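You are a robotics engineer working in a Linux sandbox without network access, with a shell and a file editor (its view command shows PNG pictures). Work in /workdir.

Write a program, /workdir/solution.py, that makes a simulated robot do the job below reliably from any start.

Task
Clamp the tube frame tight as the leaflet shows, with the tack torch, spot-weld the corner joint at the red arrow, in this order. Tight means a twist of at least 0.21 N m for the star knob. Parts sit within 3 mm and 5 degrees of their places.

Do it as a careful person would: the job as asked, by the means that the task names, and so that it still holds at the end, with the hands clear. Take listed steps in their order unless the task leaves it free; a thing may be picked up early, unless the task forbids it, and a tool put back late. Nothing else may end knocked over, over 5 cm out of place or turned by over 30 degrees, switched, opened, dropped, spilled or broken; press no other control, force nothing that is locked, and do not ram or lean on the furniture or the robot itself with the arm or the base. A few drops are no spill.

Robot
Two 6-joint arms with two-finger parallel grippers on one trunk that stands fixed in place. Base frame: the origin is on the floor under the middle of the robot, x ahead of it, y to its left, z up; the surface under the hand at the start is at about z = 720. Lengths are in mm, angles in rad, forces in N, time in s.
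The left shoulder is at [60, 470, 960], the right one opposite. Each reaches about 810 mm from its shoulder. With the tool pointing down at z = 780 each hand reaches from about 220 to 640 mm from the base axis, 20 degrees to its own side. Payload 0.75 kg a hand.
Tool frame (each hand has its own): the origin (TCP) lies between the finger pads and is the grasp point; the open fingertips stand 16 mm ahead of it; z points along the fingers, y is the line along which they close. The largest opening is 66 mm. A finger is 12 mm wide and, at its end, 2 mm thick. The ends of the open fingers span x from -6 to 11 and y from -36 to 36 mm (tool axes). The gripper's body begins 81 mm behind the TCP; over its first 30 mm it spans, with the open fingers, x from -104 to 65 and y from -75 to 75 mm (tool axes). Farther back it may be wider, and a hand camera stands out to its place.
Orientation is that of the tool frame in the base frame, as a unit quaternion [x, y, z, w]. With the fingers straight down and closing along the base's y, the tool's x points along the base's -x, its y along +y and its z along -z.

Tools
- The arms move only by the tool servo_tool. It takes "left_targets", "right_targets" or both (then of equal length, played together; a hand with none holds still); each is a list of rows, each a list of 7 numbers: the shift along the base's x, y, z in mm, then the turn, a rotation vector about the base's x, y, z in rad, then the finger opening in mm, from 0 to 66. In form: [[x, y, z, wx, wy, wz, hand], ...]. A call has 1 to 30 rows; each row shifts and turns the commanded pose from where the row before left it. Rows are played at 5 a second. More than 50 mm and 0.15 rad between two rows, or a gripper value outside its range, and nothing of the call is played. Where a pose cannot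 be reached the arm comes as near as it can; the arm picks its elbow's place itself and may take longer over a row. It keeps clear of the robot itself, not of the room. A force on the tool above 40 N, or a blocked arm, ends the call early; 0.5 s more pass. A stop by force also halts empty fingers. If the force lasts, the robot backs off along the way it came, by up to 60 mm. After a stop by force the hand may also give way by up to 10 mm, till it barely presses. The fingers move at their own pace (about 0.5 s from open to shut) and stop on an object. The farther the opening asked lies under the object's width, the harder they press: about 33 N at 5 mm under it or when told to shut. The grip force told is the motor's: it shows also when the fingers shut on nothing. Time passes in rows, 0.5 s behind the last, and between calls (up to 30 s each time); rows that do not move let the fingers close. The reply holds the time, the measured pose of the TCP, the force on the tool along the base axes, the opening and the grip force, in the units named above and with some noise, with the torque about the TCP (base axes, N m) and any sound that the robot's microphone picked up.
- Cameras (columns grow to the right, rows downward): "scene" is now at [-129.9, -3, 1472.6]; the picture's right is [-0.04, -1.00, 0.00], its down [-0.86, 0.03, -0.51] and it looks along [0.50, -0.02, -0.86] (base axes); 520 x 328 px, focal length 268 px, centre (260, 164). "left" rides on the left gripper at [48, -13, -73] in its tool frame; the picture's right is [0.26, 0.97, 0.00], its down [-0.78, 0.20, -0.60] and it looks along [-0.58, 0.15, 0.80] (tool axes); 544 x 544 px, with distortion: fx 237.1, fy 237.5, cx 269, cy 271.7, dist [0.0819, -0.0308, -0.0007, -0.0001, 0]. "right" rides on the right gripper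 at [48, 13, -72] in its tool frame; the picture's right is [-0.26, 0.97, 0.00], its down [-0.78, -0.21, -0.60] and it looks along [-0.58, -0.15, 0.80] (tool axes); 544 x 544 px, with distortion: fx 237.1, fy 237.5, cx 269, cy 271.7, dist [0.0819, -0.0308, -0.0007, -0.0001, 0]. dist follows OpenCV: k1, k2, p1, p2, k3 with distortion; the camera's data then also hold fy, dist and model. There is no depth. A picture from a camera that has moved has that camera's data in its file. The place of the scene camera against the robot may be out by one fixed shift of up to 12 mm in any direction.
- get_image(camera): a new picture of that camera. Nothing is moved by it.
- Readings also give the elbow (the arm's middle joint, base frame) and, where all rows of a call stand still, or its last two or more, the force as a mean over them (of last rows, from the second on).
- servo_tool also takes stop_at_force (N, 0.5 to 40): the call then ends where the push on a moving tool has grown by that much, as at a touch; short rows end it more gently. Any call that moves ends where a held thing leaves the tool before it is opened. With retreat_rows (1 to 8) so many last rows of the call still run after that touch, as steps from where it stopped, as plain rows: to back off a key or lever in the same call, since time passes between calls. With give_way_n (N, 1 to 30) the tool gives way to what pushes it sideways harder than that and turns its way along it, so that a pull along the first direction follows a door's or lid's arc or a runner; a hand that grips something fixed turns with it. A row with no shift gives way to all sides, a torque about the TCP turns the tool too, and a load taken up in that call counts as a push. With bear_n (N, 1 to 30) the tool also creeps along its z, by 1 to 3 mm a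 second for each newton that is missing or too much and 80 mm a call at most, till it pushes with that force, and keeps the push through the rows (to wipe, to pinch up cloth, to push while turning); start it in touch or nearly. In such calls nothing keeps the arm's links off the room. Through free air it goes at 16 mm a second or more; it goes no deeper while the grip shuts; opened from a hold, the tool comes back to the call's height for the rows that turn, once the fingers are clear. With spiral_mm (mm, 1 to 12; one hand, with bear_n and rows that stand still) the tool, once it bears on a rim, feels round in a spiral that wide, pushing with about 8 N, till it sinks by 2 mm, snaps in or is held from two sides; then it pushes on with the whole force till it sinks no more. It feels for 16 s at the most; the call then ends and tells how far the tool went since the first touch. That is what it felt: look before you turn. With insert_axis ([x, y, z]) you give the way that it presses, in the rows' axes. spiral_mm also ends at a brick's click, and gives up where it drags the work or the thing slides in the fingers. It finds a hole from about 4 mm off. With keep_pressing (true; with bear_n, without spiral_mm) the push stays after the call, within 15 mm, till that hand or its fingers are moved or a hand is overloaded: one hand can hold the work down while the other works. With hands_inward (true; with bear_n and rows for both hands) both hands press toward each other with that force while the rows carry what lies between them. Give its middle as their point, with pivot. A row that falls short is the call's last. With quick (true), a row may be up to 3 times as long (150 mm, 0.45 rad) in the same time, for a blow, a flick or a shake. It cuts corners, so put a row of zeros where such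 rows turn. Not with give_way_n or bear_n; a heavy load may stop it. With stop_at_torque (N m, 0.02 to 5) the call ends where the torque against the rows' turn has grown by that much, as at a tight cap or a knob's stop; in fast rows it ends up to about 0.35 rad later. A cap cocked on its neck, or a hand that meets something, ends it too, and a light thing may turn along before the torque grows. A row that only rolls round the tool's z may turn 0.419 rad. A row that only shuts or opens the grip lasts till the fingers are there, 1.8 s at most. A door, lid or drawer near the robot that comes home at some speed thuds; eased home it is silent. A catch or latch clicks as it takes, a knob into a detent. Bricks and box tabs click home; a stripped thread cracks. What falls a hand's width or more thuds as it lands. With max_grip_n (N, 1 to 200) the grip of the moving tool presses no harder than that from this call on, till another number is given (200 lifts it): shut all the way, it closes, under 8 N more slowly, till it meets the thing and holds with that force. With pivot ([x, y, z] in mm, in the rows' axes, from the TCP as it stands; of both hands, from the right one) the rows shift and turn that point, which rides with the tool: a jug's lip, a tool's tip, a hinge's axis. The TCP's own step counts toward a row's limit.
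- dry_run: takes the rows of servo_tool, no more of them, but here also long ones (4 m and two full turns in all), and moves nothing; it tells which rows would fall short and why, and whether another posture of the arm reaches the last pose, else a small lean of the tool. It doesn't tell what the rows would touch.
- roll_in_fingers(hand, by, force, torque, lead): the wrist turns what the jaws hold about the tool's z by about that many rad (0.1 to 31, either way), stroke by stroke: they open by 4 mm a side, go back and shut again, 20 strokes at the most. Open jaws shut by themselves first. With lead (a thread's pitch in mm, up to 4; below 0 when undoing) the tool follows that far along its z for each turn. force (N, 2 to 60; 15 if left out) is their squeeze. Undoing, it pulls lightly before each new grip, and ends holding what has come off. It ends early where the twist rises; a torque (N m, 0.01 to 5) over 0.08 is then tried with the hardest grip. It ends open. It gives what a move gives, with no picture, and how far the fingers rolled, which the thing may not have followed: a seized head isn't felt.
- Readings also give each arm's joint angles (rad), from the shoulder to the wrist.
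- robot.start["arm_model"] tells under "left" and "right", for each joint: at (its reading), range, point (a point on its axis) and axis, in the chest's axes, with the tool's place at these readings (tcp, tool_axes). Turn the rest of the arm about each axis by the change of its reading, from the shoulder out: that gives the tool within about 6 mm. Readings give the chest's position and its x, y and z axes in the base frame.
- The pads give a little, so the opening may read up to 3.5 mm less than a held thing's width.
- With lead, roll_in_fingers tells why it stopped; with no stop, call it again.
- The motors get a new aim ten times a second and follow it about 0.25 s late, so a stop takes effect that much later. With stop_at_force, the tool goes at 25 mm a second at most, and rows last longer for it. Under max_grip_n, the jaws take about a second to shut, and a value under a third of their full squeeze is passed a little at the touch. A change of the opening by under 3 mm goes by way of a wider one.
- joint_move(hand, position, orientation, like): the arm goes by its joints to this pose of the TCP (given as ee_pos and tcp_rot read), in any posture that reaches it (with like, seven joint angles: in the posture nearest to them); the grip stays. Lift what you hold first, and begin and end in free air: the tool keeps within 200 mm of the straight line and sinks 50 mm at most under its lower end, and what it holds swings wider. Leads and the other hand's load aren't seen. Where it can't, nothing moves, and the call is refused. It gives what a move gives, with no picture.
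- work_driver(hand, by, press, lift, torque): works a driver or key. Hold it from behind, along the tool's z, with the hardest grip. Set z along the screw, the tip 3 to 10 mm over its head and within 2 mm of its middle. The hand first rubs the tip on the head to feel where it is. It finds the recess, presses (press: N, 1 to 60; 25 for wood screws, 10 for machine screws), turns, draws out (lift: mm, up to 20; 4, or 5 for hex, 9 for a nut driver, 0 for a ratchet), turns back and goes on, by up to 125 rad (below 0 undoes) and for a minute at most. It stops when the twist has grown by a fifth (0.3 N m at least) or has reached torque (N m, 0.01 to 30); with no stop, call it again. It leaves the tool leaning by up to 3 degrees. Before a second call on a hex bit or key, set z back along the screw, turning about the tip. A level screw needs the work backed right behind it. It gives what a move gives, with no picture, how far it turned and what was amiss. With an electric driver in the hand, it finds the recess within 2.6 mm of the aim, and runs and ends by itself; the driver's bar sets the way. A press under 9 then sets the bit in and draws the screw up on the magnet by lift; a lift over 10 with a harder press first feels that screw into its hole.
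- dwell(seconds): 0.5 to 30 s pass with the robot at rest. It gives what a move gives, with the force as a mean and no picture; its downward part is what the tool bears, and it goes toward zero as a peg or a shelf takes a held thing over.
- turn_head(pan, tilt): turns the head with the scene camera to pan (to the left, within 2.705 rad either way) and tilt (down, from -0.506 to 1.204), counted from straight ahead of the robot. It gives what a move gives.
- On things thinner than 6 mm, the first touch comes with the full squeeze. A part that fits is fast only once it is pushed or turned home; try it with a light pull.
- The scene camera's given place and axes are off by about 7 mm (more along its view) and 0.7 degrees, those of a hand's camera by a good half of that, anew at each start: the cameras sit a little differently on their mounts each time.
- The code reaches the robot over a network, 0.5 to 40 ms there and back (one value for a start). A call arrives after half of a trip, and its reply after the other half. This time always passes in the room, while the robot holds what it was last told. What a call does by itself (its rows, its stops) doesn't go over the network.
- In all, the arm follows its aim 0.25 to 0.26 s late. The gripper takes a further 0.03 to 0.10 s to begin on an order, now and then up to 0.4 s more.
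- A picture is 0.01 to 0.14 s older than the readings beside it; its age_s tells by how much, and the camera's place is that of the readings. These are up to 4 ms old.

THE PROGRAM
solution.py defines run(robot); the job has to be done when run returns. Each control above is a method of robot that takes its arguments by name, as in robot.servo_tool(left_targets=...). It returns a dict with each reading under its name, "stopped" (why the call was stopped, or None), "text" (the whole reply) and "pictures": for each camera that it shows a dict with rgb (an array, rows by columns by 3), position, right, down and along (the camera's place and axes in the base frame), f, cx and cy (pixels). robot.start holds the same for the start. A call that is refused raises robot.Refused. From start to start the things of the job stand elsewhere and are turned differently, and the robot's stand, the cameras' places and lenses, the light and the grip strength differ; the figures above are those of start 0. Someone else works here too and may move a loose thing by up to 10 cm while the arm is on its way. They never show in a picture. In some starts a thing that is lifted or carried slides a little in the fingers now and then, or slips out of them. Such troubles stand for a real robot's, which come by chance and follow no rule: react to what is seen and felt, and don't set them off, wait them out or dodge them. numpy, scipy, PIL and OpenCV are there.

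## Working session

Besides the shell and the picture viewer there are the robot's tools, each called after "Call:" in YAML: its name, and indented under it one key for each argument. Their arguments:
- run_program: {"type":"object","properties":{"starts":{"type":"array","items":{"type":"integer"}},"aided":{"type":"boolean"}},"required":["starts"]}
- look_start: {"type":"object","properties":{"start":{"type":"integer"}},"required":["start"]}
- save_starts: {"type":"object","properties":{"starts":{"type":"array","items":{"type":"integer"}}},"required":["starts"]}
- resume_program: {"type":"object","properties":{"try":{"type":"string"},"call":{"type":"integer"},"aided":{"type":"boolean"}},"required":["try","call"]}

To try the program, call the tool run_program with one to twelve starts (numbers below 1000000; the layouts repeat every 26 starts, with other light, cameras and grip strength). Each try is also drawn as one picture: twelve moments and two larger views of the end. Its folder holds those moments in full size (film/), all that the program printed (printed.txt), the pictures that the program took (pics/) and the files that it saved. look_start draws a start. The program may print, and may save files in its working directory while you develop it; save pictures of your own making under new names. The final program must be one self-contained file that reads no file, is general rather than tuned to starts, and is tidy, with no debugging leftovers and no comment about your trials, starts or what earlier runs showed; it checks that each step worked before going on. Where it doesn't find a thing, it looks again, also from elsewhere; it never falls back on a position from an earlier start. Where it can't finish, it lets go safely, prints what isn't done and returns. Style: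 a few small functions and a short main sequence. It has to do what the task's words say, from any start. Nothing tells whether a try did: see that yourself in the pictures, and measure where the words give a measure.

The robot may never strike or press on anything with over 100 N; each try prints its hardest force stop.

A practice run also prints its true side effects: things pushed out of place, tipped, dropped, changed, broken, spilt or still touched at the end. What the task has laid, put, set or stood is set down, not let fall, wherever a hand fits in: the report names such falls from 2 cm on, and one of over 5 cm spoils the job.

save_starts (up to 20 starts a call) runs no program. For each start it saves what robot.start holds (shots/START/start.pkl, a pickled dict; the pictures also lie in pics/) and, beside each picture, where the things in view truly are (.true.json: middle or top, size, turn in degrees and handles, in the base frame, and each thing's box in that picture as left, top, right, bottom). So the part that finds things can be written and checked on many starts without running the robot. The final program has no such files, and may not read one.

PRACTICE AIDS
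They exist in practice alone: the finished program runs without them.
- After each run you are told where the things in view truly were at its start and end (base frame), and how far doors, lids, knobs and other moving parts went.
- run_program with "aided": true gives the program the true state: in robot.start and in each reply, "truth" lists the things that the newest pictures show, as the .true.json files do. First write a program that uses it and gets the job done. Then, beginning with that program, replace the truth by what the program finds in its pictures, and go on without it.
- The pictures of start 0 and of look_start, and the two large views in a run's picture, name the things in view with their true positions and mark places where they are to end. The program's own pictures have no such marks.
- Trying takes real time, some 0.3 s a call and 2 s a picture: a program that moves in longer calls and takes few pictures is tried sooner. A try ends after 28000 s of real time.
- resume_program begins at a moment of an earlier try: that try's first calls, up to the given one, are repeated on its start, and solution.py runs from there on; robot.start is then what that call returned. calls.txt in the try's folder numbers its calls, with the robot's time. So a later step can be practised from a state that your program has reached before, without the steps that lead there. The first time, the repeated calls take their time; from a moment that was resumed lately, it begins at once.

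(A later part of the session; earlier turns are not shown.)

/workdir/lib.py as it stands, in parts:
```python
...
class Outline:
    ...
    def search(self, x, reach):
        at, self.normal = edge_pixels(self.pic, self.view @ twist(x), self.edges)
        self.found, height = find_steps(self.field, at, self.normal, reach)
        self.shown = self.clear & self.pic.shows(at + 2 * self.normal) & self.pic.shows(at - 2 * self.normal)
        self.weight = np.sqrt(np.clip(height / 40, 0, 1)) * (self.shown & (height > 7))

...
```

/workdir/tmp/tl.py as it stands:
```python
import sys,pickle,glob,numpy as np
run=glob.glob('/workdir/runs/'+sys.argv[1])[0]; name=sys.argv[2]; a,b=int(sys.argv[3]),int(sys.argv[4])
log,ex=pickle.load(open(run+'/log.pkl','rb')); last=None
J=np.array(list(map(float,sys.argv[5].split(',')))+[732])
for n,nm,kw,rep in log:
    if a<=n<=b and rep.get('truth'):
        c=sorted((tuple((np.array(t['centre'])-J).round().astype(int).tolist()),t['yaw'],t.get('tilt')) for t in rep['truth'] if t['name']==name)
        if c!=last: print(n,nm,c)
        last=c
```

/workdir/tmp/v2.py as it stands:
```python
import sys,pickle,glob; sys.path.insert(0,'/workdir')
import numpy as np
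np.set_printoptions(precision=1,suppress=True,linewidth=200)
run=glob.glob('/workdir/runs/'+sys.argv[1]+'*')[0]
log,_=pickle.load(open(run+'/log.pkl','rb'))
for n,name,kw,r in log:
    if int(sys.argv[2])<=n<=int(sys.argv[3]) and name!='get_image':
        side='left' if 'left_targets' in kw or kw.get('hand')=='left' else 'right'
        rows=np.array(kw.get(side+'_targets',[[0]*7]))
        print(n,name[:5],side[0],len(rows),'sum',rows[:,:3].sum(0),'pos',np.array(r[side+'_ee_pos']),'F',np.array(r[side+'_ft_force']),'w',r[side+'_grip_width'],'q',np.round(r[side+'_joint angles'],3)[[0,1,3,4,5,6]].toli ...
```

```bash
cd /workdir; cat lg.sh; for r in runs/05[5-9]_* runs/06[12]_*; do [ -f $r/dbg.txt ] && grep -H "\] check" $r/dbg.txt; done | awk '{print $4}' | sort -n | awk '{a[int($1*20)]++} END {for (i=0;i<=20;i++) if (a[i]) print i/20, a[i]}'; for r in runs/05[5-9]_* runs/06[12]_*; do [ -f $r/dbg.txt ] && grep -H "\] check" $r/dbg.txt; done | awk '$4<0.85' | sed 's/runs.//; s/.dbg.txt//' | cut -c1-200 | head -60; python3 tmp/v2.py 062_start187 286 294
```

```text
#!/bin/bash
# lg.sh RUN pattern [width]
cat /workdir/runs/$1*/dbg.txt | sed 's/array//g; s/np.float64//g; s/ \+/ /g; s/\[ /[/g; s/ \]/]/g' | grep -E "$2" | cut -c1-${3:-150}
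0 2
0.05 2
0.6 1
0.8 492
055_start16:[89 171s] check 0.84 (135, 135, 0, 0) [ 0.02 -0.12  0.22  0.02 -0.15  0.36] T-err [ 0.13 -0.    0.29] yaw -0.0 tilt 0/0.1
055_start8:[84 165s] check 0.84 (135, 135, 0, 0) [-0.03 -0.04  0.62 -0.03 -0.18  0.37] T-err [0.11 1.   0.5 ] yaw -0.1 tilt 0/0.2
056_start105:[92 168s] check 0.84 (481, 466, 0, 0) [-0.03  0.05  0.47 -0.03  0.15 -0.46] T-err [ 0.1  -0.    0.01] yaw 0.0 tilt 0/0.2
056_start105:[116 203s] check 0.84 (436, 436, 0, 0) [-0.    0.57 -0.34 -0.    0.23 -0.36] T-err [-0.4   0.   -0.35] yaw -0.1 tilt 0/0.0
056_start105:[160 278s] check 0.84 (270, 263, 0, 0) [ 0.09 -0.11  0.07  0.08  0.29  1.42] T-err [-1.    0.09  0.74] yaw 0.1 tilt 0/0.5
056_start105:[187 316s] check 0.84 (270, 259, 0, 0) [ 0.03 -0.33 -0.06  0.03 -0.03  0.45] T-err [-1.   -0.18  0.2 ] yaw 0.1 tilt 0/0.2
056_start105:[215 358s] check 0.84 (216, 215, 0, 0) [ 0.04 -0.12 -0.01  0.03 -0.6   0.55] T-err [-1.   -0.36  0.27] yaw -0.2 tilt 0/0.2
056_start105:[241 395s] check 0.84 (270, 256, 0, 0) [ 0.04 -0.27 -0.03  0.04 -0.5   0.57] T-err [-0.   -0.38  0.27] yaw -0.1 tilt 0/0.2
056_start105:[271 449s] check 0.84 (80, 80, 0, 0) [0.05 0.03 1.31 0.05 0.02 1.7 ] T-err [ 0.03 -1.    1.5 ] yaw -0.0 tilt 0/0.3
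056_start105:[297 488s] check 0.84 (135, 131, 0, 0) [-0.01 -0.28 -0.24 -0.01 -0.21 -0.31] T-err [-0.24 -0.   -0.28] yaw 0.1 tilt 0/0.1
056_start105:[323 526s] check 0.84 (135, 121, 0, 0) [ 0.07 -0.52 -0.09  0.07 -0.3   0.46] T-err [-0.41  1.    0.18] yaw 0.2 tilt 0/0.4
056_start105:[351 572s] check 0.84 (135, 135, 0, 0) [ 0.02 -0.38  0.53  0.02 -0.14  0.72] T-err [0.26 0.   0.63] yaw 0.2 tilt 0/0.1
056_start105:[375 610s] check 0.84 (135, 135, 0, 0) [ 0.03  0.11 -0.25  0.03 -0.25  0.  ] T-err [-0.07 -1.   -0.12] yaw -0.3 tilt 0/0.2
056_start105:[420 690s] check 0.84 (134, 134, 0, 0) [ 0.04 -0.31  0.52  0.04  0.21  0.82] T-err [ 0.05 -1.    0.67] yaw 0.4 tilt 0/0.2
056_start105:[453 738s] check 0.08 (474, 37, 0, 0) [ 0.01  3.06  3.02 -0.07 -3.9   0.96] T-err [  4.42 -15.     1.99] yaw 12.8 tilt 0/0.4
056_start105:[453 738s] check 0.07 (473, 33, 0, 0) [-0.21 10.18  8.88 -0.59 -4.51  3.56] T-err [  1.17 -15.32   6.22] yaw 11.4 tilt 0/1.0
056_start105:[503 823s] check 0.84 (530, 530, 0, 0) [ 0.01 -0.88 -1.06  0.01  0.28 -0.39] T-err [ 0.3   0.   -0.72] yaw 0.2 tilt 0/0.1
056_start106:[90 168s] check 0.84 (508, 453, 0, 0) [ 0.01  0.11  0.32  0.01 -0.05  0.51] T-err [ 0.03 -0.    0.42] yaw -0.0 tilt 0/0.0
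056_start106:[117 217s] check 0.84 (456, 434, 0, 0) [ 0.01  0.36 -0.32  0.01  0.38 -0.09] T-err [-0.37 -0.   -0.2 ] yaw 0.0 tilt 0/0.0
056_start106:[166 299s] check 0.84 (270, 256, 0, 0) [ 0.06  0.42 -0.08  0.06  0.43  0.9 ] T-err [1.   0.42 0.41] yaw 0.0 tilt 0/0.4
056_start106:[191 343s] check 0.84 (270, 268, 0, 0) [0.06 0.18 0.36 0.06 0.06 1.37] T-err [-0.    0.12  0.86] yaw -0.0 tilt 0/0.4
056_start106:[218 382s] check 0.84 (300, 274, 0, 0) [-0.01  0.19 -0.22 -0.01  0.23 -0.3 ] T-err [ 1.   -0.21 -0.26] yaw 0.0 tilt 0/0.0
056_start106:[245 423s] check 0.84 (270, 262, 0, 0) [ 0.06  0.17  0.51  0.06 -0.12  1.42] T-err [1.   0.03 0.97] yaw -0.1 tilt 0/0.3
056_start106:[304 528s] check 0.84 (135, 133, 0, 0) [ 0.11  0.45  0.03  0.1  -0.27  0.86] T-err [-0.09 -0.    0.44] yaw 0.5 tilt 0/0.6
056_start106:[353 624s] check 0.84 (135, 135, 0, 0) [-0.04  0.06  0.54 -0.04 -0.05  0.23] T-err [ 0.   -1.    0.38] yaw -0.1 tilt 0/0.2
056_start106:[379 666s] check 0.84 (135, 129, 0, 0) [ 0.05 -0.5  -0.34  0.05 -0.48  0.06] T-err [-0.49  1.   -0.14] yaw 0.0 tilt 0/0.3
056_start106:[407 712s] check 0.84 (135, 127, 0, 0) [ 0.03 -0.37 -0.37  0.03 -0.35 -0.12] T-err [-0.36  1.   -0.25] yaw 0.0 tilt 0/0.2
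056_start106:[434 772s] check 0.84 (115, 115, 0, 0) [ 0.01 -0.19  0.8   0.01 -0.23  0.86] T-err [-0.21  1.    0.83] yaw -0.0 tilt 0/0.1
056_start106:[483 882s] check 0.84 (133, 133, 0, 0) [ 0.01 -0.08  0.12  0.01 -0.24  0.16] T-err [-0.16  1.    0.14] yaw -0.1 tilt 0/0.0
056_start106:[510 920s] check 0.84 (463, 458, 0, 0) [-0.01  0.49 -0.18 -0.02 -0.7  -1.26] T-err [ 0.1  -1.   -0.72] yaw -0.2 tilt 0/0.2
056_start107:[94 168s] check 0.84 (467, 467, 0, 0) [-0.02  0.26  0.23 -0.02 -0.05 -0.36] T-err [ 0.1   0.   -0.07] yaw -0.1 tilt 0/0.1
056_start107:[125 227s] check 0.84 (376, 376, 0, 0) [-0.04  0.68  0.69 -0.04 -0.14 -0.58] T-err [-0.27  0.    0.06] yaw -0.1 tilt 0/0.2
056_start107:[178 314s] check 0.84 (270, 256, 0, 0) [ 0.06  0.24 -0.24  0.06  0.44  0.77] T-err [-1.    0.34  0.27] yaw 0.1 tilt 0/0.4
056_start107:[205 351s] check 0.84 (270, 256, 0, 0) [ 0.02 -0.4  -0.34  0.02 -0.51  0.05] T-err [-1.   -0.46 -0.15] yaw -0.0 tilt 0/0.1
056_start107:[230 388s] check 0.84 (301, 282, 0, 0) [-0.07 -0.17  0.59 -0.07 -0.32 -0.56] T-err [0.   0.25 0.01] yaw -0.1 tilt 0/0.4
056_start107:[258 429s] check 0.84 (270, 270, 0, 0) [0.02 0.2  0.29 0.02 0.05 0.54] T-err [-0.    0.13  0.41] yaw -0.1 tilt 0/0.1
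056_start107:[333 571s] check 0.84 (135, 135, 0, 0) [ 0.01  0.04 -0.81  0.01  0.17 -0.7 ] T-err [-0.1   0.   -0.75] yaw 0.1 tilt 90/0.1
056_start107:[365 621s] check 0.84 (112, 112, 0, 0) [ 0.09  0.16  0.27  0.09 -0.29  0.98] T-err [-0.06 -1.    0.63] yaw -0.3 tilt 0/0.5
056_start107:[407 681s] check 0.84 (135, 130, 0, 0) [ 0.03 -0.29 -0.37  0.03 -0.32 -0.15] T-err [-0.31 -1.   -0.26] yaw -0.0 tilt 0/0.2
056_start107:[434 722s] check 0.84 (135, 133, 0, 0) [ 0.03 -0.12 -0.57  0.03 -0.02 -0.34] T-err [-0.07 -1.   -0.45] yaw 0.1 tilt 0/0.2
056_start107:[464 780s] check 0.84 (135, 135, 0, 0) [ 0.05  0.11 -0.84  0.05  0.05 -0.46] T-err [ 0.08 -1.   -0.65] yaw -0.0 tilt 0/0.3
056_start107:[496 833s] check 0.84 (135, 135, 0, 0) [ 0.01  0.35 -0.42  0.01  0.4  -0.38] T-err [ 0.38 -1.   -0.4 ] yaw 0.0 tilt 0/0.0
056_start107:[522 872s] check 0.84 (460, 460, 0, 0) [-0.01  0.63 -0.46 -0.01  0.48 -1.34] T-err [ 0.44 -1.   -0.9 ] yaw -0.0 tilt 0/0.2
056_start108:[82 154s] check 0.84 (469, 461, 0, 0) [0.   0.39 0.31 0.   0.12 0.32] T-err [0.25 0.   0.32] yaw -0.0 tilt 0/0.0
056_start108:[105 187s] check 0.84 (393, 374, 0, 0) [-0.    0.43 -0.08 -0.    0.35 -0.22] T-err [-0.39  0.   -0.15] yaw -0.0 tilt 0/0.0
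056_start108:[151 272s] check 0.84 (270, 257, 0, 0) [ 0.04  0.29 -0.31  0.04  0.1   0.34] T-err [-1.    0.19  0.02] yaw -0.1 tilt 0/0.2
056_start108:[178 317s] check 0.84 (270, 258, 0, 0) [ 0.08 -0.18 -0.42  0.07  0.07  0.75] T-err [-1.   -0.06  0.17] yaw 0.1 tilt 0/0.4
056_start108:[204 356s] check 0.84 (307, 277, 0, 0) [-0.05 -0.1  -0.06 -0.05 -0.13 -0.82] T-err [ 1.    0.11 -0.44] yaw -0.0 tilt 0/0.3
056_start108:[233 399s] check 0.84 (270, 256, 0, 0) [ 0.04 -0.22  0.61  0.04 -0.01  1.3 ] T-err [-0.   -0.12  0.96] yaw 0.1 tilt 0/0.2
056_start108:[288 502s] check 0.84 (135, 135, 0, 0) [ 0.01  0.39 -0.54  0.   -0.18 -0.49] T-err [-0.11  1.   -0.51] yaw -0.4 tilt 0/0.0
056_start108:[340 594s] check 0.84 (135, 135, 0, 0) [0.03 0.27 0.25 0.03 0.02 0.51] T-err [ 0.14 -0.    0.38] yaw -0.2 tilt 0/0.2
056_start108:[371 654s] check 0.84 (135, 135, 0, 0) [-0.01 -0.39 -0.61 -0.01 -0.07 -0.7 ] T-err [-0.23 -1.   -0.66] yaw 0.2 tilt 0/0.1
056_start108:[396 693s] check 0.84 (162, 162, 0, 0) [-0.01 -0.29 -0.13 -0.01  0.07 -0.18] T-err [ 0.11 -1.   -0.16] yaw 0.3 tilt 0/0.0
056_start108:[422 732s] check 0.84 (123, 123, 0, 0) [-0.02 -0.08  0.08 -0.02  0.1  -0.11] T-err [ 0.01 -1.   -0.02] yaw 0.1 tilt 0/0.1
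056_start108:[448 774s] check 0.84 (134, 134, 0, 0) [ 0.05 -0.09 -0.16  0.05 -0.01  0.25] T-err [0.05 1.   0.04] yaw 0.1 tilt 0/0.3
056_start108:[477 817s] check 0.84 (457, 457, 0, 0) [-0.02  0.64 -0.27 -0.02 -0.09 -1.65] T-err [ 0.73 -1.   -0.96] yaw -0.1 tilt 0/0.2
056_start109:[96 170s] check 0.84 (470, 432, 0, 0) [-0.01  0.1   0.46 -0.01 -0.32  0.07] T-err [-0.11  0.    0.27] yaw -0.1 tilt 0/0.1
056_start109:[128 227s] check 0.84 (369, 350, 0, 0) [-0.03  0.5   0.34 -0.03  0.48 -0.71] T-err [-0.49 -0.   -0.18] yaw -0.0 tilt 0/0.2
056_start109:[185 320s] check 0.84 (270, 255, 0, 0) [ 0.06  0.1  -0.19  0.06  0.43  0.78] T-err [-0.    0.27  0.3 ] yaw 0.1 tilt 0/0.3
056_start109:[210 354s] check 0.84 (270, 257, 0, 0) [ 0.06  0.03  0.06  0.06 -0.26  1.03] T-err [ 1.   -0.11  0.54] yaw -0.1 tilt 0/0.4
286 servo l 9 sum [  9.3  37.6 -32.5] pos [426.3  14.7 785.1] F [ 14.5 -21.6  -5.6] w 28.0 q [0.963, 0.944, 0.997, -0.236, 1.082, -1.972] 
288 servo l 3 sum [ -1.3   1.4 -27.6] pos [427.5  13.8 781.6] F [-12.   17.1   3.5] w 28.0 q [0.965, 0.962, 0.976, -0.239, 1.093, -1.97] 
289 servo l 3 sum [ -2.4   3.5 -27.1] pos [427.7  15.5 756.8] F [-3.5  4.7  4.3] w 28.0 q [0.965, 1.005, 0.977, -0.253, 1.054, -1.951] 
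290 servo l 2 sum [-0.4 -0.9  0.8] pos [427.5  15.4 756.5] F [-7.8 13.1  4.3] w 28.0 q [0.965, 1.005, 0.977, -0.253, 1.054, -1.948] 
291 servo l 2 sum [-0.3 -0.8  1. ] pos [428.1  15.1 755.3] F [ 5.2 -7.8  1.9] w 28.0 q [0.965, 1.005, 0.983, -0.255, 1.044, -1.943] 
292 servo l 2 sum [-0.6 -0.6  1.6] pos [425.5  16.2 752.2] F [  7.3 -10.5  -0.2] w 28.0 q [0.967, 1.005, 0.993, -0.251, 1.04, -1.944] 
293 servo l 1 sum [0. 0. 0.] pos [425.4  16.2 752.1] F [ 3.8 -5.9  0.6] w 18.8 q [0.967, 1.005, 0.993, -0.253, 1.04, -1.946] 
294 servo l 6 sum [ 4.9 -8.9 62.2] pos [424.7  12.7 791.8] F [-0.6  0.2 -7.2] w 18.8 q [0.969, 0.935, 0.991, -0.237, 1.096, -1.97] 
```

```bash
cd /workdir; python3 tmp/fin.py 062_start187 364 371 373
```

```text
Traceback (most recent call last):
  File "/workdir/tmp/fin.py", line 20, in <module>
    f = [f for f in glob.glob(f'/workdir/runs/{sys.argv[1]}*/pics/*.png') if num(f) == int(n)][0]
        ~~~~~~~~~~~~~~~~~~~~~~~~~~~~~~~~~~~~~~~~~~~~~~~~~~~~~~~~~~~~~~~~~~~~~~~~~~~~~~~~~~~~~~^^^
IndexError: list index out of range
```

View /workdir/tmp/a.png

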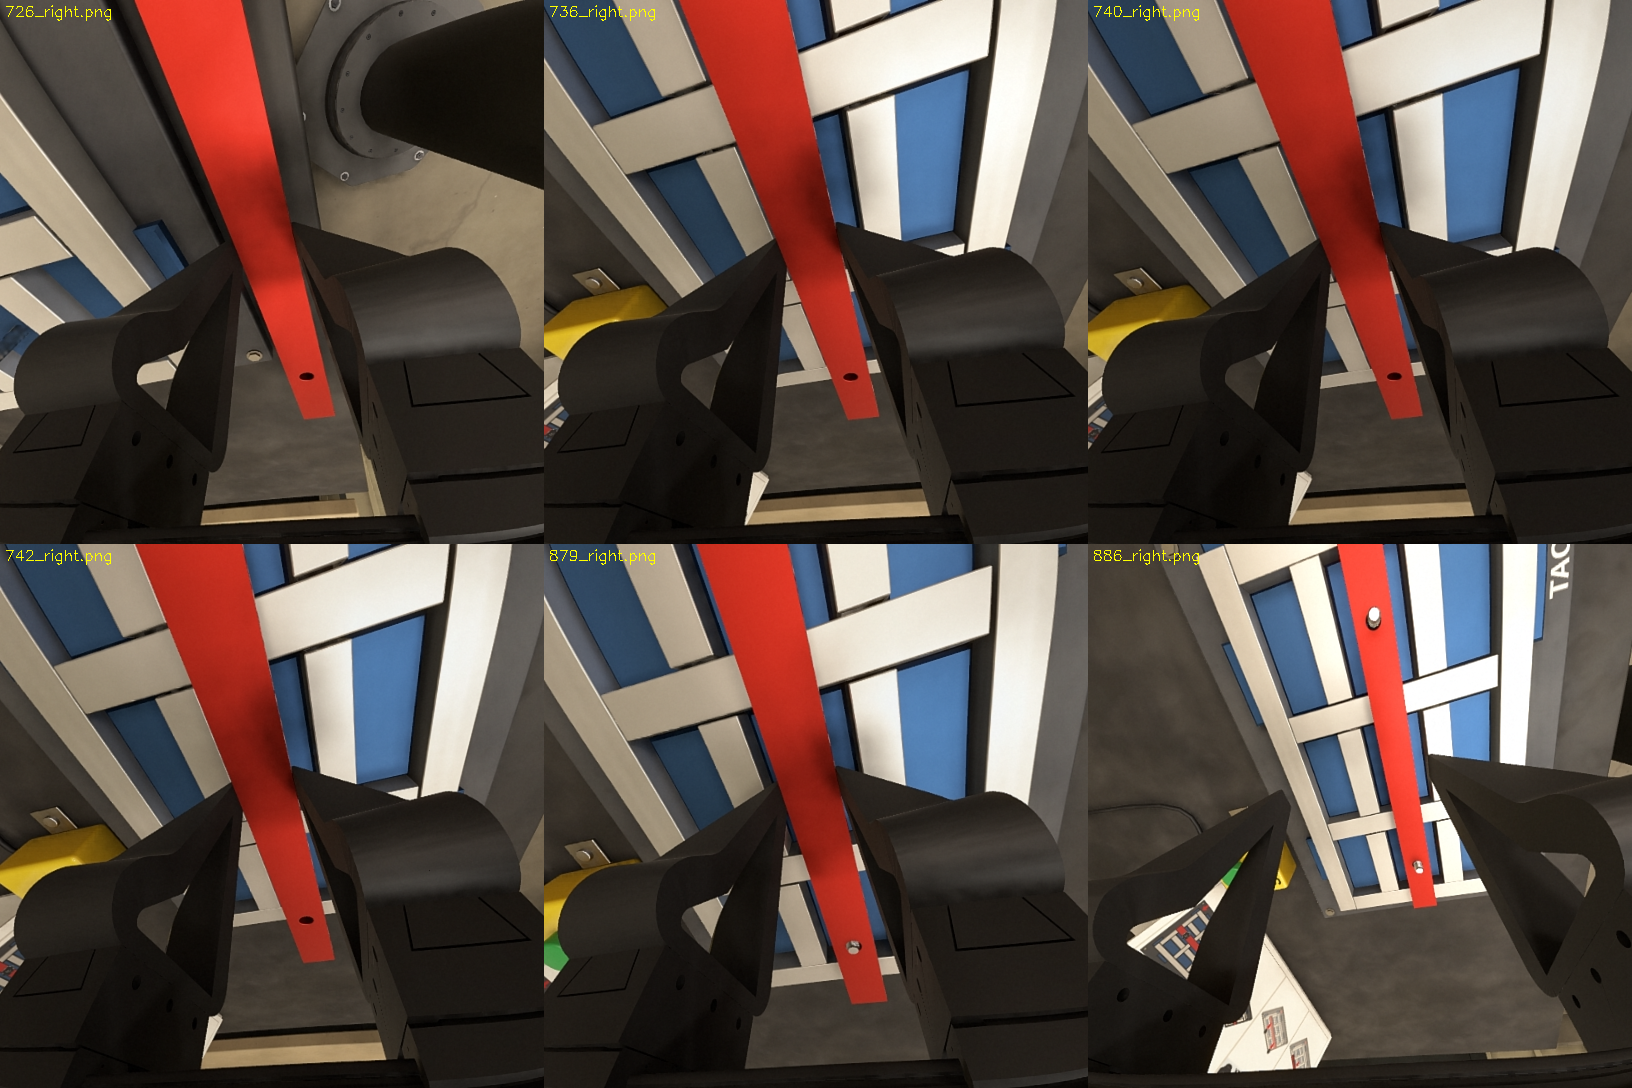

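```bash
cd /workdir; ls runs/062_start187/pics | sed 's/_.*//' | sort -n | uniq | tr '\n' ' ' | cut -c1-900; echo; for r in runs/05[5-9]_* runs/06[12]_*; do [ -f $r/dbg.txt ] && grep -H "\] check" $r/dbg.txt; done | sed 's/.*check \([0-9.]*\) (\([0-9]*\), \([0-9]*\).*/\2 \3/' | awk '{print $2/$1}' | sort -n | awk '{a[int($1*20)]++} END {for (i=0;i<=20;i++) if (a[i]) print i/20, a[i]}'; python3 show.py -1,2 62:187 371 373
```

```text
000 003 004 007 009 012 014 017 019 022 026 029 031 036 039 041 044 046 049 051 055 058 060 063 065 069 072 074 076 079 082 084 089 092 094 098 104 106 109 111 118 123 126 132 138 140 143 145 150 153 155 164 166 168 175 177 179 182 188 190 193 196 201 203 205 213 218 220 222 224 230 233 235 245 250 252 257 262 264 267 269 275 277 279 285 291 293 297 299 306 308 310 320 322 324 332 337 339 351 356 359 369 374 376 387 392 394 404 412 414 417 419 424 427 429 438 441 443 446 451 454 456 458 466 468 470 479 484 486 488 490 500 502 504 512 517 519 522 524 529 533 535 543 548 550 552 554 562 565 567 575 580 582 584 586 588 593 595 597 601 610 612 616 618 625 627 629 639 641 643 652 655 662 670 682 684 735 737 739 786 788 803 806 816 819 829 831 916 918 931 933 935 940 943 946 948 949 953 954 958 961 968 970 977 

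0 1
0.05 2
0.6 1
0.8 1
0.85 10
0.9 77
0.95 158
1 247
```

View /workdir/tmp/a.png

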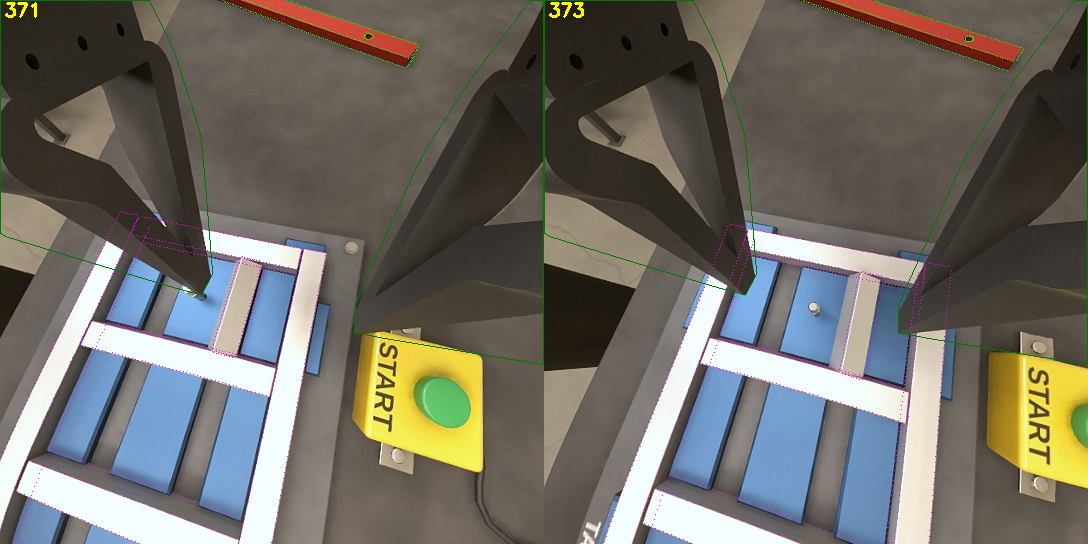

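```bash
cd /workdir; cat > tmp/s12.py <<'E'
import glob,re,sys,numpy as np
rows=[]
for f in sorted(f for a in sys.argv[1:] for f in glob.glob(f'/workdir/runs/{a}*/dbg.txt')):
    kind=None
    for l in open(f):
        if '] LEG' in l: kind=' '.join(l.split()[3:5]); 
        m=re.search(r'\[(\d+) \d+s\] gripped ([\d.]+) \[(.*?)\]',l)
        if m: rows.append((f.split('/')[-2],m[1],kind,float(m[2]),np.array(m[3].split(),float)))
E=np.array([r[4] for r in rows]); print(len(E)); print(np.percentile(E,[1,5,25,50,75,95,99],axis=0).round(1))
for r in rows:
    if abs(r[4][2])>2.8 or abs(r[4][0])>3.6: print(r)
E
python3 tmp/s12.py 055 056 057 058 059 061 062
```

```text
781
[[-3.1 -2.4 -1.8]
 [-2.4 -1.4 -1.5]
 [-1.3 -0.6 -0.7]
 [-0.5  0.  -0.1]
 [ 0.5  0.7  0.6]
 [ 2.   1.4  2. ]
 [ 3.2  2.6  3.8]]
('056_start106', '677', 'star knob', 30.7, array([-1.94,  1.26,  4.91]))
('056_start108', '321', 'short tube', 18.9, array([-2.09, -2.55,  3.29]))
('056_start110', '128', 'long tube', 19.2, array([-1.3 , -1.21,  4.04]))
('056_start110', '282', 'cross tube', 18.9, array([ 2.18, -0.39,  2.87]))
('056_start118', '689', 'star knob', 31.0, array([-2.76, -1.85,  4.96]))
('056_start120', '317', 'short tube', 18.7, array([0.41, 0.58, 3.25]))
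('058_start110', '146', 'clamp bar', 24.6, array([-2.37,  1.01,  6.02]))
('059_start121', '97', 'long tube', 19.3, array([1.45, 0.91, 3.08]))
('059_start121', '452', 'short tube', 18.9, array([-0.48,  3.53,  5.46]))
('059_start124', '275', 'cross tube', 19.0, array([-3.65, -0.18,  0.5 ]))
('059_start124', '436', 'short tube', 18.9, array([ 4.29,  0.74, -0.62]))
('059_start128', '518', 'short tube', 19.0, array([ 4.65, -0.91, -0.05]))
('059_start129', '255', 'cross tube', 19.2, array([ 0.83, -0.67,  3.83]))
('062_start184', '350', 'short tube', 19.0, array([ 4.95, -1.05, -0.26]))
('062_start187', '293', 'short tube', 18.8, array([-3.71, -2.19,  5.34]))
('062_start187', '601', 'star knob', 30.6, array([-1.66,  0.55,  4.14]))
('062_start189', '325', 'short tube', 18.9, array([-2.31, -0.69,  3.43]))
('062_start191', '561', 'star knob', 31.1, array([2.24, 0.56, 2.86]))
('062_start202', '498', 'short tube', 18.8, array([ 3.94,  0.41, -0.03]))
('062_start202', '601', 'clamp bar', 24.4, array([-0.31, -0.1 ,  2.92]))
('062_start225', '249', 'cross tube', 18.9, array([0.24, 0.64, 3.4 ]))
('062_start225', '303', 'cross tube', 18.9, array([-1.54,  0.52,  3.76]))
('062_start225', '497', 'short tube', 18.9, array([1.15, 1.22, 3.68]))
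('062_start225', '777', 'star knob', 30.2, array([-2.28,  0.47,  3.76]))
```

```bash
cd /workdir; ./lg.sh 062_start215 "LEG|AGAIN|survey|found|SHOVE|slip|tight|bowed" 230 | tail -32; python3 tmp/tl.py 062_start215 'short tube' 0 2000 515,-10 | tail -5 | cut -c1-250
```

```text
[302 547s] LEG cross tube [0. 50.] from [-88. 404. -2.] left s -20.0 lean 12.0 cost [3.45 0.1 1.76] True
[327 587s] LEG short tube [35. 100.] from [-128. -208. -2.] right s 24.0 lean -20.0 cost [12.47 0.46 0.39] [-28. 0. 17.8]
[347 626s] LEG short tube [35. 100.] from [-28. 0. 18.] left s 12.0 lean -28.0 cost [3.88 0.44 1.42] True
[382 689s] LEG short tube [-35. 100.] from [20. -250. -2.] right s 12.0 lean -20.0 cost [12.18 0.38 0.47] [-28. 0. 17.8]
[401 725s] LEG short tube [-35. 100.] from [-28. 0. 18.] left s 12.0 lean -28.0 cost [3.85 0.44 1.4] True
[436 789s] LEG short tube [35. -100.] from [171. -221. -2.] right s 12.0 lean -28.0 cost [6.81 3.39 1.41] True
[447 814s] AGAIN the short tube slipped out
[455 827s] found 2 short tube [251.99 -179.26 -1.38] 2.45 False False T-err [-1.01 -1.26 0.62] yaw 0.2 tilt 0/0.2
[455 827s] survey [('tac', 64, -421, 90, 0), ('cla', 71, 511, -7, 23), ('sho', -86, -265, -2, 171), ('sho', -24, -330, -2, 152), ('sho', 125, -323, -2, 151), ('sta', -131, -356, -2, 0), ('sta', -61, -405, -2, 0), ('sho', 252, -179
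[455 827s] LEG short tube [35. -100.] from [-86. -265. -2.] right s 12.0 lean -20.0 cost [3.31 0.28 2.07] True
[484 868s] LEG short tube [-35. -100.] from [-24. -330. -2.] right s 12.0 lean -20.0 cost [3.31 0.3 2.05] True
[513 922s] LEG short tube [35. 0.] from [125. -323. -2.] right s 12.0 lean -36.0 cost [12.78 0.28 8.98] True
[546 984s] LEG short tube [-35. 0.] from [252. -179. -1.] right s -32.0 lean 47.0 cost [42.93 27.2 0.65] [-65. -125. 30.]
[549 996s] AGAIN no short tube is within reach
[551 1005s] survey [('tac', 64, -421, 90, 0), ('cla', 71, 511, -7, 23), ('sta', -131, -356, -2, 0), ('sta', -61, -405, -2, 0), ('sho', 254, -178, -2, 76)]
[551 1005s] AGAIN no short tube is within reach
[552 1005s] survey [('tac', 64, -421, 90, 0), ('cla', 71, 511, -7, 23), ('sta', -131, -356, -2, 0), ('sta', -61, -405, -2, 0), ('sho', 254, -179, -2, 76)]
[552 1005s] AGAIN no short tube is within reach
[553 1005s] survey [('tac', 64, -421, 90, 0), ('cla', 71, 511, -7, 23), ('sta', -131, -356, -2, 0), ('sta', -61, -405, -2, 0), ('sho', 254, -179, -2, 76)]
[553 1005s] AGAIN no short tube is within reach
[554 1005s] survey [('tac', 64, -421, 90, 0), ('cla', 71, 511, -7, 23), ('sta', -131, -356, -2, 0), ('sta', -61, -405, -2, 0), ('sho', 254, -179, -2, 76)]
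[554 1005s] AGAIN no short tube is within reach
[555 1005s] survey [('tac', 64, -421, 90, 0), ('cla', 71, 511, -7, 23), ('sta', -131, -356, -2, 0), ('sta', -61, -405, -2, 0), ('sho', 254, -179, -2, 76)]
[555 1005s] AGAIN no short tube is within reach
[556 1005s] survey [('tac', 64, -421, 90, 0), ('cla', 71, 511, -7, 23), ('sta', -131, -356, -2, 0), ('sta', -61, -405, -2, 0), ('sho', 254, -179, -2, 76)]
[556 1005s] AGAIN no short tube is within reach
[557 1005s] survey [('tac', 64, -421, 90, 0), ('cla', 71, 511, -7, 23), ('sta', -131, -356, -2, 0), ('sta', -61, -405, -2, 0), ('sho', 254, -179, -2, 76)]
[557 1005s] AGAIN no short tube is within reach
[558 1005s] survey [('tac', 64, -421, 90, 0), ('cla', 71, 511, -7, 23), ('sta', -131, -356, -2, 0), ('sta', -61, -405, -2, 0), ('sho', 254, -179, -2, 76)]
[558 1005s] AGAIN no short tube is within reach
[559 1005s] survey [('tac', 64, -421, 90, 0), ('cla', 71, 511, -7, 23), ('sta', -131, -356, -2, 0), ('sta', -61, -405, -2, 0), ('sho', 254, -179, -2, 76)]
[559 1005s] AGAIN no short tube is within reach
533 servo_tool [((-35, -101, 10), -90.0, 0), ((-35, 101, 10), 90.0, 0), ((35, -101, 10), -90.0, 0), ((35, 101, 10), -90.0, 0), ((36, 1, 16), 91.0, 1), ((253, -178, -2), -106.0, 0)]
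535 servo_tool [((-35, -101, 10), -90.0, 0), ((-35, 101, 10), 90.0, 0), ((35, -101, 10), -90.0, 0), ((35, 0, 12), 90.0, 1), ((35, 101, 10), -90.0, 0), ((253, -178, -2), -106.0, 0)]
536 servo_tool [((-35, -101, 10), -90.0, 0), ((-35, 101, 10), 90.0, 0), ((35, -101, 10), -90.0, 0), ((35, 0, 11), 90.0, 1), ((35, 101, 10), -90.0, 0), ((253, -178, -2), -106.0, 0)]
537 servo_tool [((-35, -101, 10), -90.0, 0), ((-35, 101, 10), 90.0, 0), ((35, -101, 10), -90.0, 0), ((35, -1, 12), 90.0, 1), ((35, 101, 10), -90.0, 0), ((253, -178, -2), -106.0, 0)]
541 servo_tool [((-35, -101, 10), -90.0, 0), ((-35, 101, 10), 90.0, 0), ((35, -101, 10), -90.0, 0), ((35, -1, 10), 90.0, 0), ((35, 101, 10), -90.0, 0), ((253, -178, -2), -106.0, 0)]
```

```bash
cd /workdir; python3 tmp/v2.py 062_start215 440 449; python3 tmp/tl.py 062_start215 'short tube' 443 450 515,-10 | cut -c1-250; cat > tmp/s13.py <<'E'
import glob,re,sys,numpy as np
for f in sorted(f for a in sys.argv[1:] for f in glob.glob(f'/workdir/runs/{a}*/dbg.txt')):
    L=open(f).read().split('\n'); leg=None
    for i,l in enumerate(L):
        if '] LEG' in l: leg=l
        if 'slipped out' in l:
            fo=[x for x in L[i+1:i+14] if '] found' in x or 'knob?' in x]
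            print(f.split('/')[-2], re.sub(r'\s+',' ',leg)[:75], '->', re.sub(r'\s+',' ',fo[0])[:62] if fo else None)
E
python3 tmp/s13.py 05 06
```

```text
440 servo r 7 sum [  0.6  19.6 -74.4] pos [ 666.5 -226.1  774.7] F [-18.   -9.7   4.8] w 31.7 q [0.476, 1.073, 0.845, -0.422, 0.853, -1.944] 
442 servo r 2 sum [ -5.   -0.5 -10.9] pos [ 664.3 -224.   769.6] F [4.  1.7 3.8] w 31.7 q [0.482, 1.077, 0.857, -0.433, 0.84, -1.936] 
443 servo r 3 sum [  3.9   1.7 -17.8] pos [ 665.2 -223.9  746. ] F [-17.6  -9.8   5.6] w 31.7 q [0.482, 1.129, 0.836, -0.447, 0.815, -1.915] 
444 servo r 1 sum [0. 0. 0.] pos [ 665.9 -223.9  746.8] F [-17.7 -10.1   5.7] w 19.2 q [0.483, 1.129, 0.833, -0.45, 0.813, -1.911] 
445 servo r 6 sum [ 0.7  0.7 52.7] pos [ 662.  -224.1  772.2] F [14.3  7.8 -8.3] w 19.2 q [0.48, 1.065, 0.869, -0.415, 0.843, -1.953] 
447 servo r 30 sum [-64.3  34.6  56.8] pos [ 619.6 -200.   836.7] F [-16.4  -8.9  -1.1] w 0.0 q [0.463, 0.908, 0.899, -0.051, 1.051, -0.627] stopped in row 25 (right hand): the held thing left the tool; the commanded pose is now the measured one
448 servo r 6 sum [ 5.4  3.1 78.2] pos [ 623.6 -198.9  892.1] F [-0.3 -0.4 -7.3] w 66.0 q [0.463, 0.846, 0.834, -0.051, 1.14, -0.639] 
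449 joint r 1 sum [0 0 0] pos [ 623.7 -198.1  894.1] F [9.7 4.9 1.7] w 66.0 q [0.463, 0.845, 0.829, -0.047, 1.145, -0.639] 
443 servo_tool [((-88, -264, -2), -9.0, 0), ((-35, 101, 10), 90.0, 0), ((-25, -329, -2), 152.0, 0), ((35, 101, 10), -90.0, 0), ((124, -323, -2), -28.0, 0), ((170, -222, -2), -28.0, 0)]
444 servo_tool [((-88, -264, -2), -9.0, 0), ((-35, 101, 10), 90.0, 0), ((-25, -329, -2), 152.0, 0), ((35, 101, 10), -90.0, 0), ((124, -323, -2), -28.0, 0), ((170, -222, -2), -28.0, 3)]
445 servo_tool [((-88, -264, -2), -9.0, 0), ((-35, 101, 10), 90.0, 0), ((-25, -329, -2), 152.0, 0), ((35, 101, 10), -90.0, 0), ((124, -323, -2), -28.0, 0), ((166, -222, 23), -28.0, 4)]
447 servo_tool [((-88, -264, -2), -9.0, 0), ((-35, 101, 10), 90.0, 0), ((-25, -329, -2), 152.0, 0), ((35, 101, 10), -90.0, 0), ((124, -323, -2), -28.0, 0), ((253, -178, -2), -106.0, 0)]
051_start28 [173 307s] LEG cross tube [ 0. 150.] from [172. 317. -2.] left s -20.0 lean -> None
051_start28 [320 554s] LEG short tube [-35. 100.] from [ 5. -214. -2.] right s -24.0 le -> None
051_start33 [284 461s] LEG short tube [ 35. 100.] from [ 167. -221. -2.] right s 12.0 l -> None
051_start35 [54 104s] LEG long tube [-90. 0.] from [ -9. 225. -2.] left s 0.0 lean -20. -> None
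051_start42 [159 258s] LEG cross tube [ 0. 150.] from [-52. 376. -2.] left s -20.0 lean -> None
052_start55 [185 316s] LEG cross tube [ 0. -50.] from [-56. 406. -2.] left s 40.0 lean  -> [201 338s] found 2 cross tube [-54.27 405.71 -3.86] 2.61 False
052_start67 [58 117s] LEG long tube [-90. 0.] from [ 7. 216. -2.] left s 0.0 lean -20.0 -> [75 152s] found 2 long tube [ 6.56 214.81 -2.79] 2.42 False Fa
053_start69 [560 903s] LEG star knob [ 0. 100.] from [ -24. -513. -2.] right s 0.0 lean -> [579 936s] knob? [ 0.21 99.5 ] [ 4.37 103. ] 25.131058 T-err [
053_start70 [572 884s] LEG short tube [ -35. -100.] from [ 11. -291. -2.] right s 12.0  -> [592 917s] found 2 short tube [ -6.46 -224.33 -2.03] 2.52 Fals
053_start71 [161 261s] LEG cross tube [ 0. -150.] from [-71. 342. -2.] left s -20.0 lea -> [180 296s] found 2 cross tube [-85.28 336.07 -2.5 ] 2.57 False
053_start93 [58 116s] LEG long tube [-90. 0.] from [ 7. 216. -2.] left s 0.0 lean -20.0 -> [116 210s] found 2 long tube [-89.82 0.15 10.27] 1.94 False Fa
053_start93 [436 705s] LEG short tube [ 35. 100.] from [-165. 0. -2.] left s 12.0 lean  -> [463 757s] knob? [-165 0] [-134.01 -100.69] 7.6511345 T-err [-
056_start107 [276 461s] LEG short tube [ 35. 100.] from [-28. 0. 18.] left s 12.0 lean - -> [300 508s] found 2 short tube [-92.15 -14.84 28.69] 1.58 False
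056_start116 [343 568s] LEG short tube [ 35. -100.] from [ -63. -202. -2.] right s 12.0  -> [360 608s] found 2 short tube [ -61.37 -201.93 -2.24] 2.58 Fal
056_start118 [480 802s] LEG clamp bar [0. 0.] from [ 4. 479. -7.] left s 0.0 lean -28.0  -> [500 833s] found 2 clamp bar [ 0.99 479.94 -7.64] 2.58 False F
056_start118 [500 833s] LEG clamp bar [0. 0.] from [ 1. 480. -8.] left s 0.0 lean -28.0  -> [514 860s] found 2 clamp bar [ 0.18 482.21 -8.08] 2.6 False Fa
059_start122 [166 303s] LEG cross tube [ 0. -150.] from [-58. 50. 18.] right s -20.0 lea -> [183 337s] found 2 cross tube [-54.79 44.59 17.16] 2.36 False 
059_start122 [298 523s] LEG cross tube [ 0. 50.] from [-144. 474. -2.] left s 20.0 lean  -> [317 556s] found 2 cross tube [-147.96 475.33 -3.77] 2.29 Fals
059_start124 [181 332s] LEG cross tube [ 0. 150.] from [118. 344. -2.] left s -20.0 lean -> [196 358s] found 2 cross tube [113.13 346.45 -2.58] 2.58 False
059_start124 [267 468s] LEG cross tube [ 0. 50.] from [110. 390. -2.] left s -20.0 lean  -> [282 497s] found 2 cross tube [102.23 393.65 -3.09] 2.59 False
059_start124 [564 950s] LEG clamp bar [0. 0.] from [-163. 80. -7.] right s 0.0 lean 0.0  -> [583 985s] found 2 clamp bar [-165.22 74.45 -8.16] 2.58 False 
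059_start126 [131 232s] LEG cross tube [ 0. -150.] from [109. 353. -2.] left s -20.0 lea -> [149 271s] found 2 cross tube [ 67.95 256.25 -2.99] 2.46 False
059_start126 [191 343s] LEG cross tube [ 0. 150.] from [-85. 377. -2.] left s -20.0 lean -> [210 375s] found 2 cross tube [-12.1 245.1 -2. ] 2.39 False Fa
059_start126 [478 811s] LEG clamp bar [0. 0.] from [ 22. 435. -7.] left s 0.0 lean -10.0 -> [498 838s] found 2 clamp bar [ 17.65 433.96 -7.69] 2.56 False 
059_start129 [152 276s] LEG cross tube [ 0. -150.] from [-58. 50. 18.] right s -20.0 lea -> [169 310s] found 2 cross tube [-52.47 47.07 17.38] 2.24 False 
062_start184 [172 276s] LEG long tube [90. 0.] from [90. -0. 13.] left s 25.0 lean -36.0 -> [188 305s] found 2 long tube [90.19 35.77 14.57] 2.19 False Fa
062_start184 [419 689s] LEG short tube [-35. 100.] from [ -65. -125. 30.] left s 12.0 le -> [440 734s] found 2 short tube [ -66.1 -123.79 31.8 ] 1.27 Fals
062_start189 [101 203s] LEG long tube [90. 0.] from [-58. -50. 18.] right s 125.0 lean - -> [122 248s] found 2 long tube [ 11.97 -31.37 19.43] 1.53 False 
062_start197 [450 753s] LEG short tube [35. 0.] from [ 215. -222. -2.] right s -12.0 lea -> [464 777s] found 2 short tube [ 214.2 -234.33 -2.64] 2.55 Fals
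062_start215 [83 160s] LEG long tube [90. 0.] from [ 33. 291. -2.] left s 25.0 lean -28. -> [99 199s] found 2 long tube [ 31.98 290.47 -2.52] 2.36 False F
062_start215 [208 403s] LEG cross tube [ 0. 150.] from [105. 345. -2.] left s -20.0 lean -> [228 436s] found 2 cross tube [ 62.6 241.28 -1.33] 2.51 False 
062_start215 [436 789s] LEG short tube [ 35. -100.] from [ 171. -221. -2.] right s 12.0  -> [455 827s] found 2 short tube [ 251.99 -179.26 -1.38] 2.45 Fal
062_start225 [376 628s] LEG short tube [ 35. -100.] from [ 27. -277. -2.] right s 12.0 l -> [395 657s] found 2 short tube [ 56.06 -243.72 -1.63] 2.55 Fals
```

```bash
cd /workdir; cat tmp/ed.py; cat exp/r2.py; cat tmp/p2.py | head -40; ls runs/062_start215/state* runs/062_start187/state* runs/062_start195/state* runs/062_start197/state*; sed -n 1,80p dbg.py
```

```text
import glob
def path(f): return glob.glob('/workdir/src/'+f+'*')[0]
def sub(f,a,b,cnt=1):
    f=path(f); s=open(f).read(); assert a in s,(f,a); open(f,'w').write(s.replace(a,b,cnt))
def between(f,a,b,new):
    """replace from the start of a up to (not including) b; b None = to the end"""
    f=path(f); s=open(f).read(); i=s.index(a); j=len(s) if b is None else s.index(b,i+1); open(f,'w').write(s[:i]+new+s[j:])
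RESUME='/workdir/runs/056_start110/state_492.pkl'
def resumed(cell):
    global work_in
    real=work_in
    for k in range(5):
        work_in=(lambda *a:None) if k in (0,2) else real
        log('TRIAL',k)
        cell.persist(fill_seats,13)
        bar=next(p for p in cell.parts if p.kind=='clamp bar'); bar.placed=False
    cell.let_go()
"""whole-job plan with pessimistic calibration"""
import sys; sys.path.insert(0,'/workdir/tmp')
from p1 import *
for n in map(int,sys.argv[1:]):
    cell,J=make(n); out=[]
    for a in cell.arms: a.base=a.fitted_base=shift(-3,0,2)@cell.base; a.offsets=np.array([0,-.012,0,0,0,0.])
    for kind,goal in SEATS:
        c=[p for p in cell.parts if p.kind==kind and not p.placed]
        if not c: c=[Part(kind,flat(-100,-300,-2))]; cell.parts+=c
        c.sort(key=lambda part: norm(part.pose[:2, 3] - goal[:2, 3]))
        for p in c:
            plan=plan_leg(cell.arms,p,goal,cell.rests(p),cell.obstacles(p))
            if plan: break
        out.append('%s%.0f'%(kind[0],plan[0].cost) if plan else 'NOPLAN '+kind+str(goal[:2,3])+str(p.pose[:2,3])); p.pose,p.placed=goal,True
    try: out.append('tack %.0f'%(plan_tack(type('C',(),dict(joint=np.array([-80,-150,20.]),left=cell.left)))[0]/DEG))
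    except Failed as e: out.append(str(e))
    print(n,J[:2],' '.join(out),flush=True)
runs/062_start187/state_117.pkl
runs/062_start187/state_162.pkl
runs/062_start187/state_190.pkl
runs/062_start187/state_231.pkl
runs/062_start187/state_258.pkl
runs/062_start187/state_373.pkl
runs/062_start187/state_411.pkl
runs/062_start187/state_442.pkl
runs/062_start187/state_474.pkl
runs/062_start187/state_504.pkl
runs/062_start187/state_535.pkl
runs/062_start187/state_565.pkl
runs/062_start187/state_747.pkl
runs/062_start187/state_87.pkl
runs/062_start187/state_872.pkl
runs/062_start195/state_104.pkl
runs/062_start195/state_154.pkl
runs/062_start195/state_178.pkl
runs/062_start195/state_204.pkl
runs/062_start195/state_228.pkl
runs/062_start195/state_277.pkl
runs/062_start195/state_303.pkl
runs/062_start195/state_336.pkl
runs/062_start195/state_367.pkl
runs/062_start195/state_390.pkl
runs/062_start195/state_433.pkl
runs/062_start195/state_498.pkl
runs/062_start195/state_80.pkl
runs/062_start197/state_129.pkl
runs/062_start197/state_171.pkl
runs/062_start197/state_198.pkl
runs/062_start197/state_246.pkl
runs/062_start197/state_287.pkl
runs/062_start197/state_343.pkl
runs/062_start197/state_371.pkl
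runs/062_start197/state_402.pkl
runs/062_start197/state_450.pkl
runs/062_start197/state_489.pkl
runs/062_start197/state_519.pkl
runs/062_start197/state_568.pkl
runs/062_start197/state_86.pkl
runs/062_start215/state_150.pkl
runs/062_start215/state_208.pkl
runs/062_start215/state_254.pkl
runs/062_start215/state_302.pkl
runs/062_start215/state_327.pkl
runs/062_start215/state_382.pkl
runs/062_start215/state_436.pkl
runs/062_start215/state_484.pkl
runs/062_start215/state_513.pkl
runs/062_start215/state_546.pkl
runs/062_start215/state_83.pkl
import pickle, time, traceback, os, json
import numpy as np
class Logged:
    """dev wrapper: logs calls and replies without pixels"""
    def __init__(s, robot):
        s._r=robot; s.log=[]; s.start=robot.start; s.Refused=robot.Refused; s.n=0; s.extra=[]; s.t=robot.start.get('t',0); s.tr=robot.start.get('truth'); s.J=None; s.g=None
    def __getattr__(s,name):
        f=getattr(s._r,name)
        def call(**kw):
            rep=f(**kw); s.n+=1; s.t=rep.get('t',s.t)
            s.tr=rep.get('truth') or s.tr
            s.log.append((s.n,name,kw,{k:v for k,v in rep.items() if k!='pictures'}))
            for l in rep['text'].split('\n'):
                if any(w in l for w in ('sound','heard','click','thud','crack')): s.g['log']('SOUND',l)
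            return rep
        return call
    def stamp(s): return f'[{s.n} {s.t:.0f}s]'
    def note(s,**kw): s.extra.append((s.n,kw))
    def things(s):
        t=s.tr
        if not t: return []
        if isinstance(t,dict): t=t.get('things') or sum((v if isinstance(v,list) else v.get('things',[]) for v in t.values()),[])
        return t
    def truth(s,part):
        if not s.tr: return ''
        b=s.g['CELL'].base; o=np.linalg.inv(b)[:3,3]
        J=np.array([round((o[0]-15)/50)*50+15,round((o[1]-40)/50)*50+40,732])
        c=[t for t in s.things() if t['name']==part.kind]
        if not c: return 'T?'
        t=min(c,key=lambda t:np.linalg.norm(np.array(t['centre'])-J-part.pose[:3,3]))
        yaw=np.degrees(np.arctan2(part.pose[1,0],part.pose[0,0]))
        return f"T-err {part.pose[:3,3]-(np.array(t['centre'])-J)} yaw {(yaw-t['yaw']+90)%180-90:.1f} tilt {t.get('tilt')}/{np.degrees(np.arccos(min(part.pose[2,2],1))):.1f}"
    def checkpoint(s,cell):
        r=cell.robot
        cell.robot=None
        for a in cell.arms: a.robot=None
        st=dict(cell={k:v for k,v in cell.__dict__.items() if k not in('arms','left','right','parts','gone')},
                parts=[dict(p.__dict__) for p in cell.parts],
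                arms=[{k:(v if k!='load' else (cell.parts.index(v) if v in cell.parts else None)) for k,v in a.__dict__.items() if k not in('reply','way_back')} for a in cell.arms])
        cell.robot=r
        for a in cell.arms: a.robot=r
        pickle.dump(st,open(f'state_{s.n}.pkl','wb')); s.g['log']('CHECKPOINT',s.n,'t',s.t); s.dump()
    def dump(s): pickle.dump((s.log,s.extra),open('log.pkl','wb'))
def restore(g,robot,f):
    st=pickle.load(open(f,'rb'))
    cell=g['Cell'].__new__(g['Cell']); cell.__dict__.update(st['cell']); cell.robot=robot; cell.parts=[]; cell.gone=[]; cell.surveys=2; cell.__dict__.setdefault('gains',1)
    for d in st['parts']:
        p=g['Part'](d['kind'],d['pose']); p.__dict__.update(d); cell.parts.append(p)
    cell.button=g['Part']('start button',st['button']) if st.get('button') is not None else None
    cell.arms=[]
    for d in st['arms']:
        a=g['Arm'].__new__(g['Arm']); a.__dict__.update(d); a.__dict__.setdefault('gains',1); a.robot=robot; a.load=None if d['load'] is None else cell.parts[d['load']]; a.reply=robot.start; cell.arms.append(a)
    cell.left,cell.right=cell.arms
    return cell
def run(robot,g):
    robot=Logged(robot); robot.g=g; g['LOG']=open('dbg.txt','w'); t0=time.time()
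    try:
        if robot.start.get('t',0)>0 and 'RESUME' in g:
            g['CELL']=cell=restore(g,robot,g['RESUME']); g['resumed'](cell)
        else:
            g['CELL']=cell=g['Cell'](robot); g['job'](cell)
    except BaseException:
        traceback.print_exc(file=g['LOG']); print(traceback.format_exc()[-400:])
    finally:
        robot.dump(); print('real',round(time.time()-t0),'s'); g['LOG'].close()
def _yaw(s,part):
    t=s.log[-1][3].get('truth')
    if not t: return ''
    b=s.g['CELL'].base; o=np.linalg.inv(b)[:3,3]
    J=np.array([round((o[0]-15)/50)*50+15,round((o[1]-40)/50)*50+40,732])
    c=[x for x in t if x['name']==part.kind and np.linalg.norm(np.array(x['centre'])-J-part.pose[:3,3])<30]
    return [(x['yaw'],x['centre'][2]-732) for x in c]
Logged.yaw=_yaw
def _torch(s):
    rep=next(l[3] for l in s.log[::-1] if 'right_ee_pos' in l[3]); t=rep.get('truth') or []
    g=s.g; b=g['CELL'].base; o=np.linalg.inv(b)[:3,3]
    J=np.array([round((o[0]-15)/50)*50+15,round((o[1]-40)/50)*50+40,732])
    R=g['CELL'].right; q=R.backward(_read(rep,'right')); out=[(R.pose_at(q)@R.hold@g['MOUTH'])[:3,3],rep['right_ft_force'][2]] if R.load else []
    return out+[(x['yaw'],x['tilt'],np.array(x['handles'][0])-J) for x in t if x['name']=='tack torch']
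def _read(rep,side):
```

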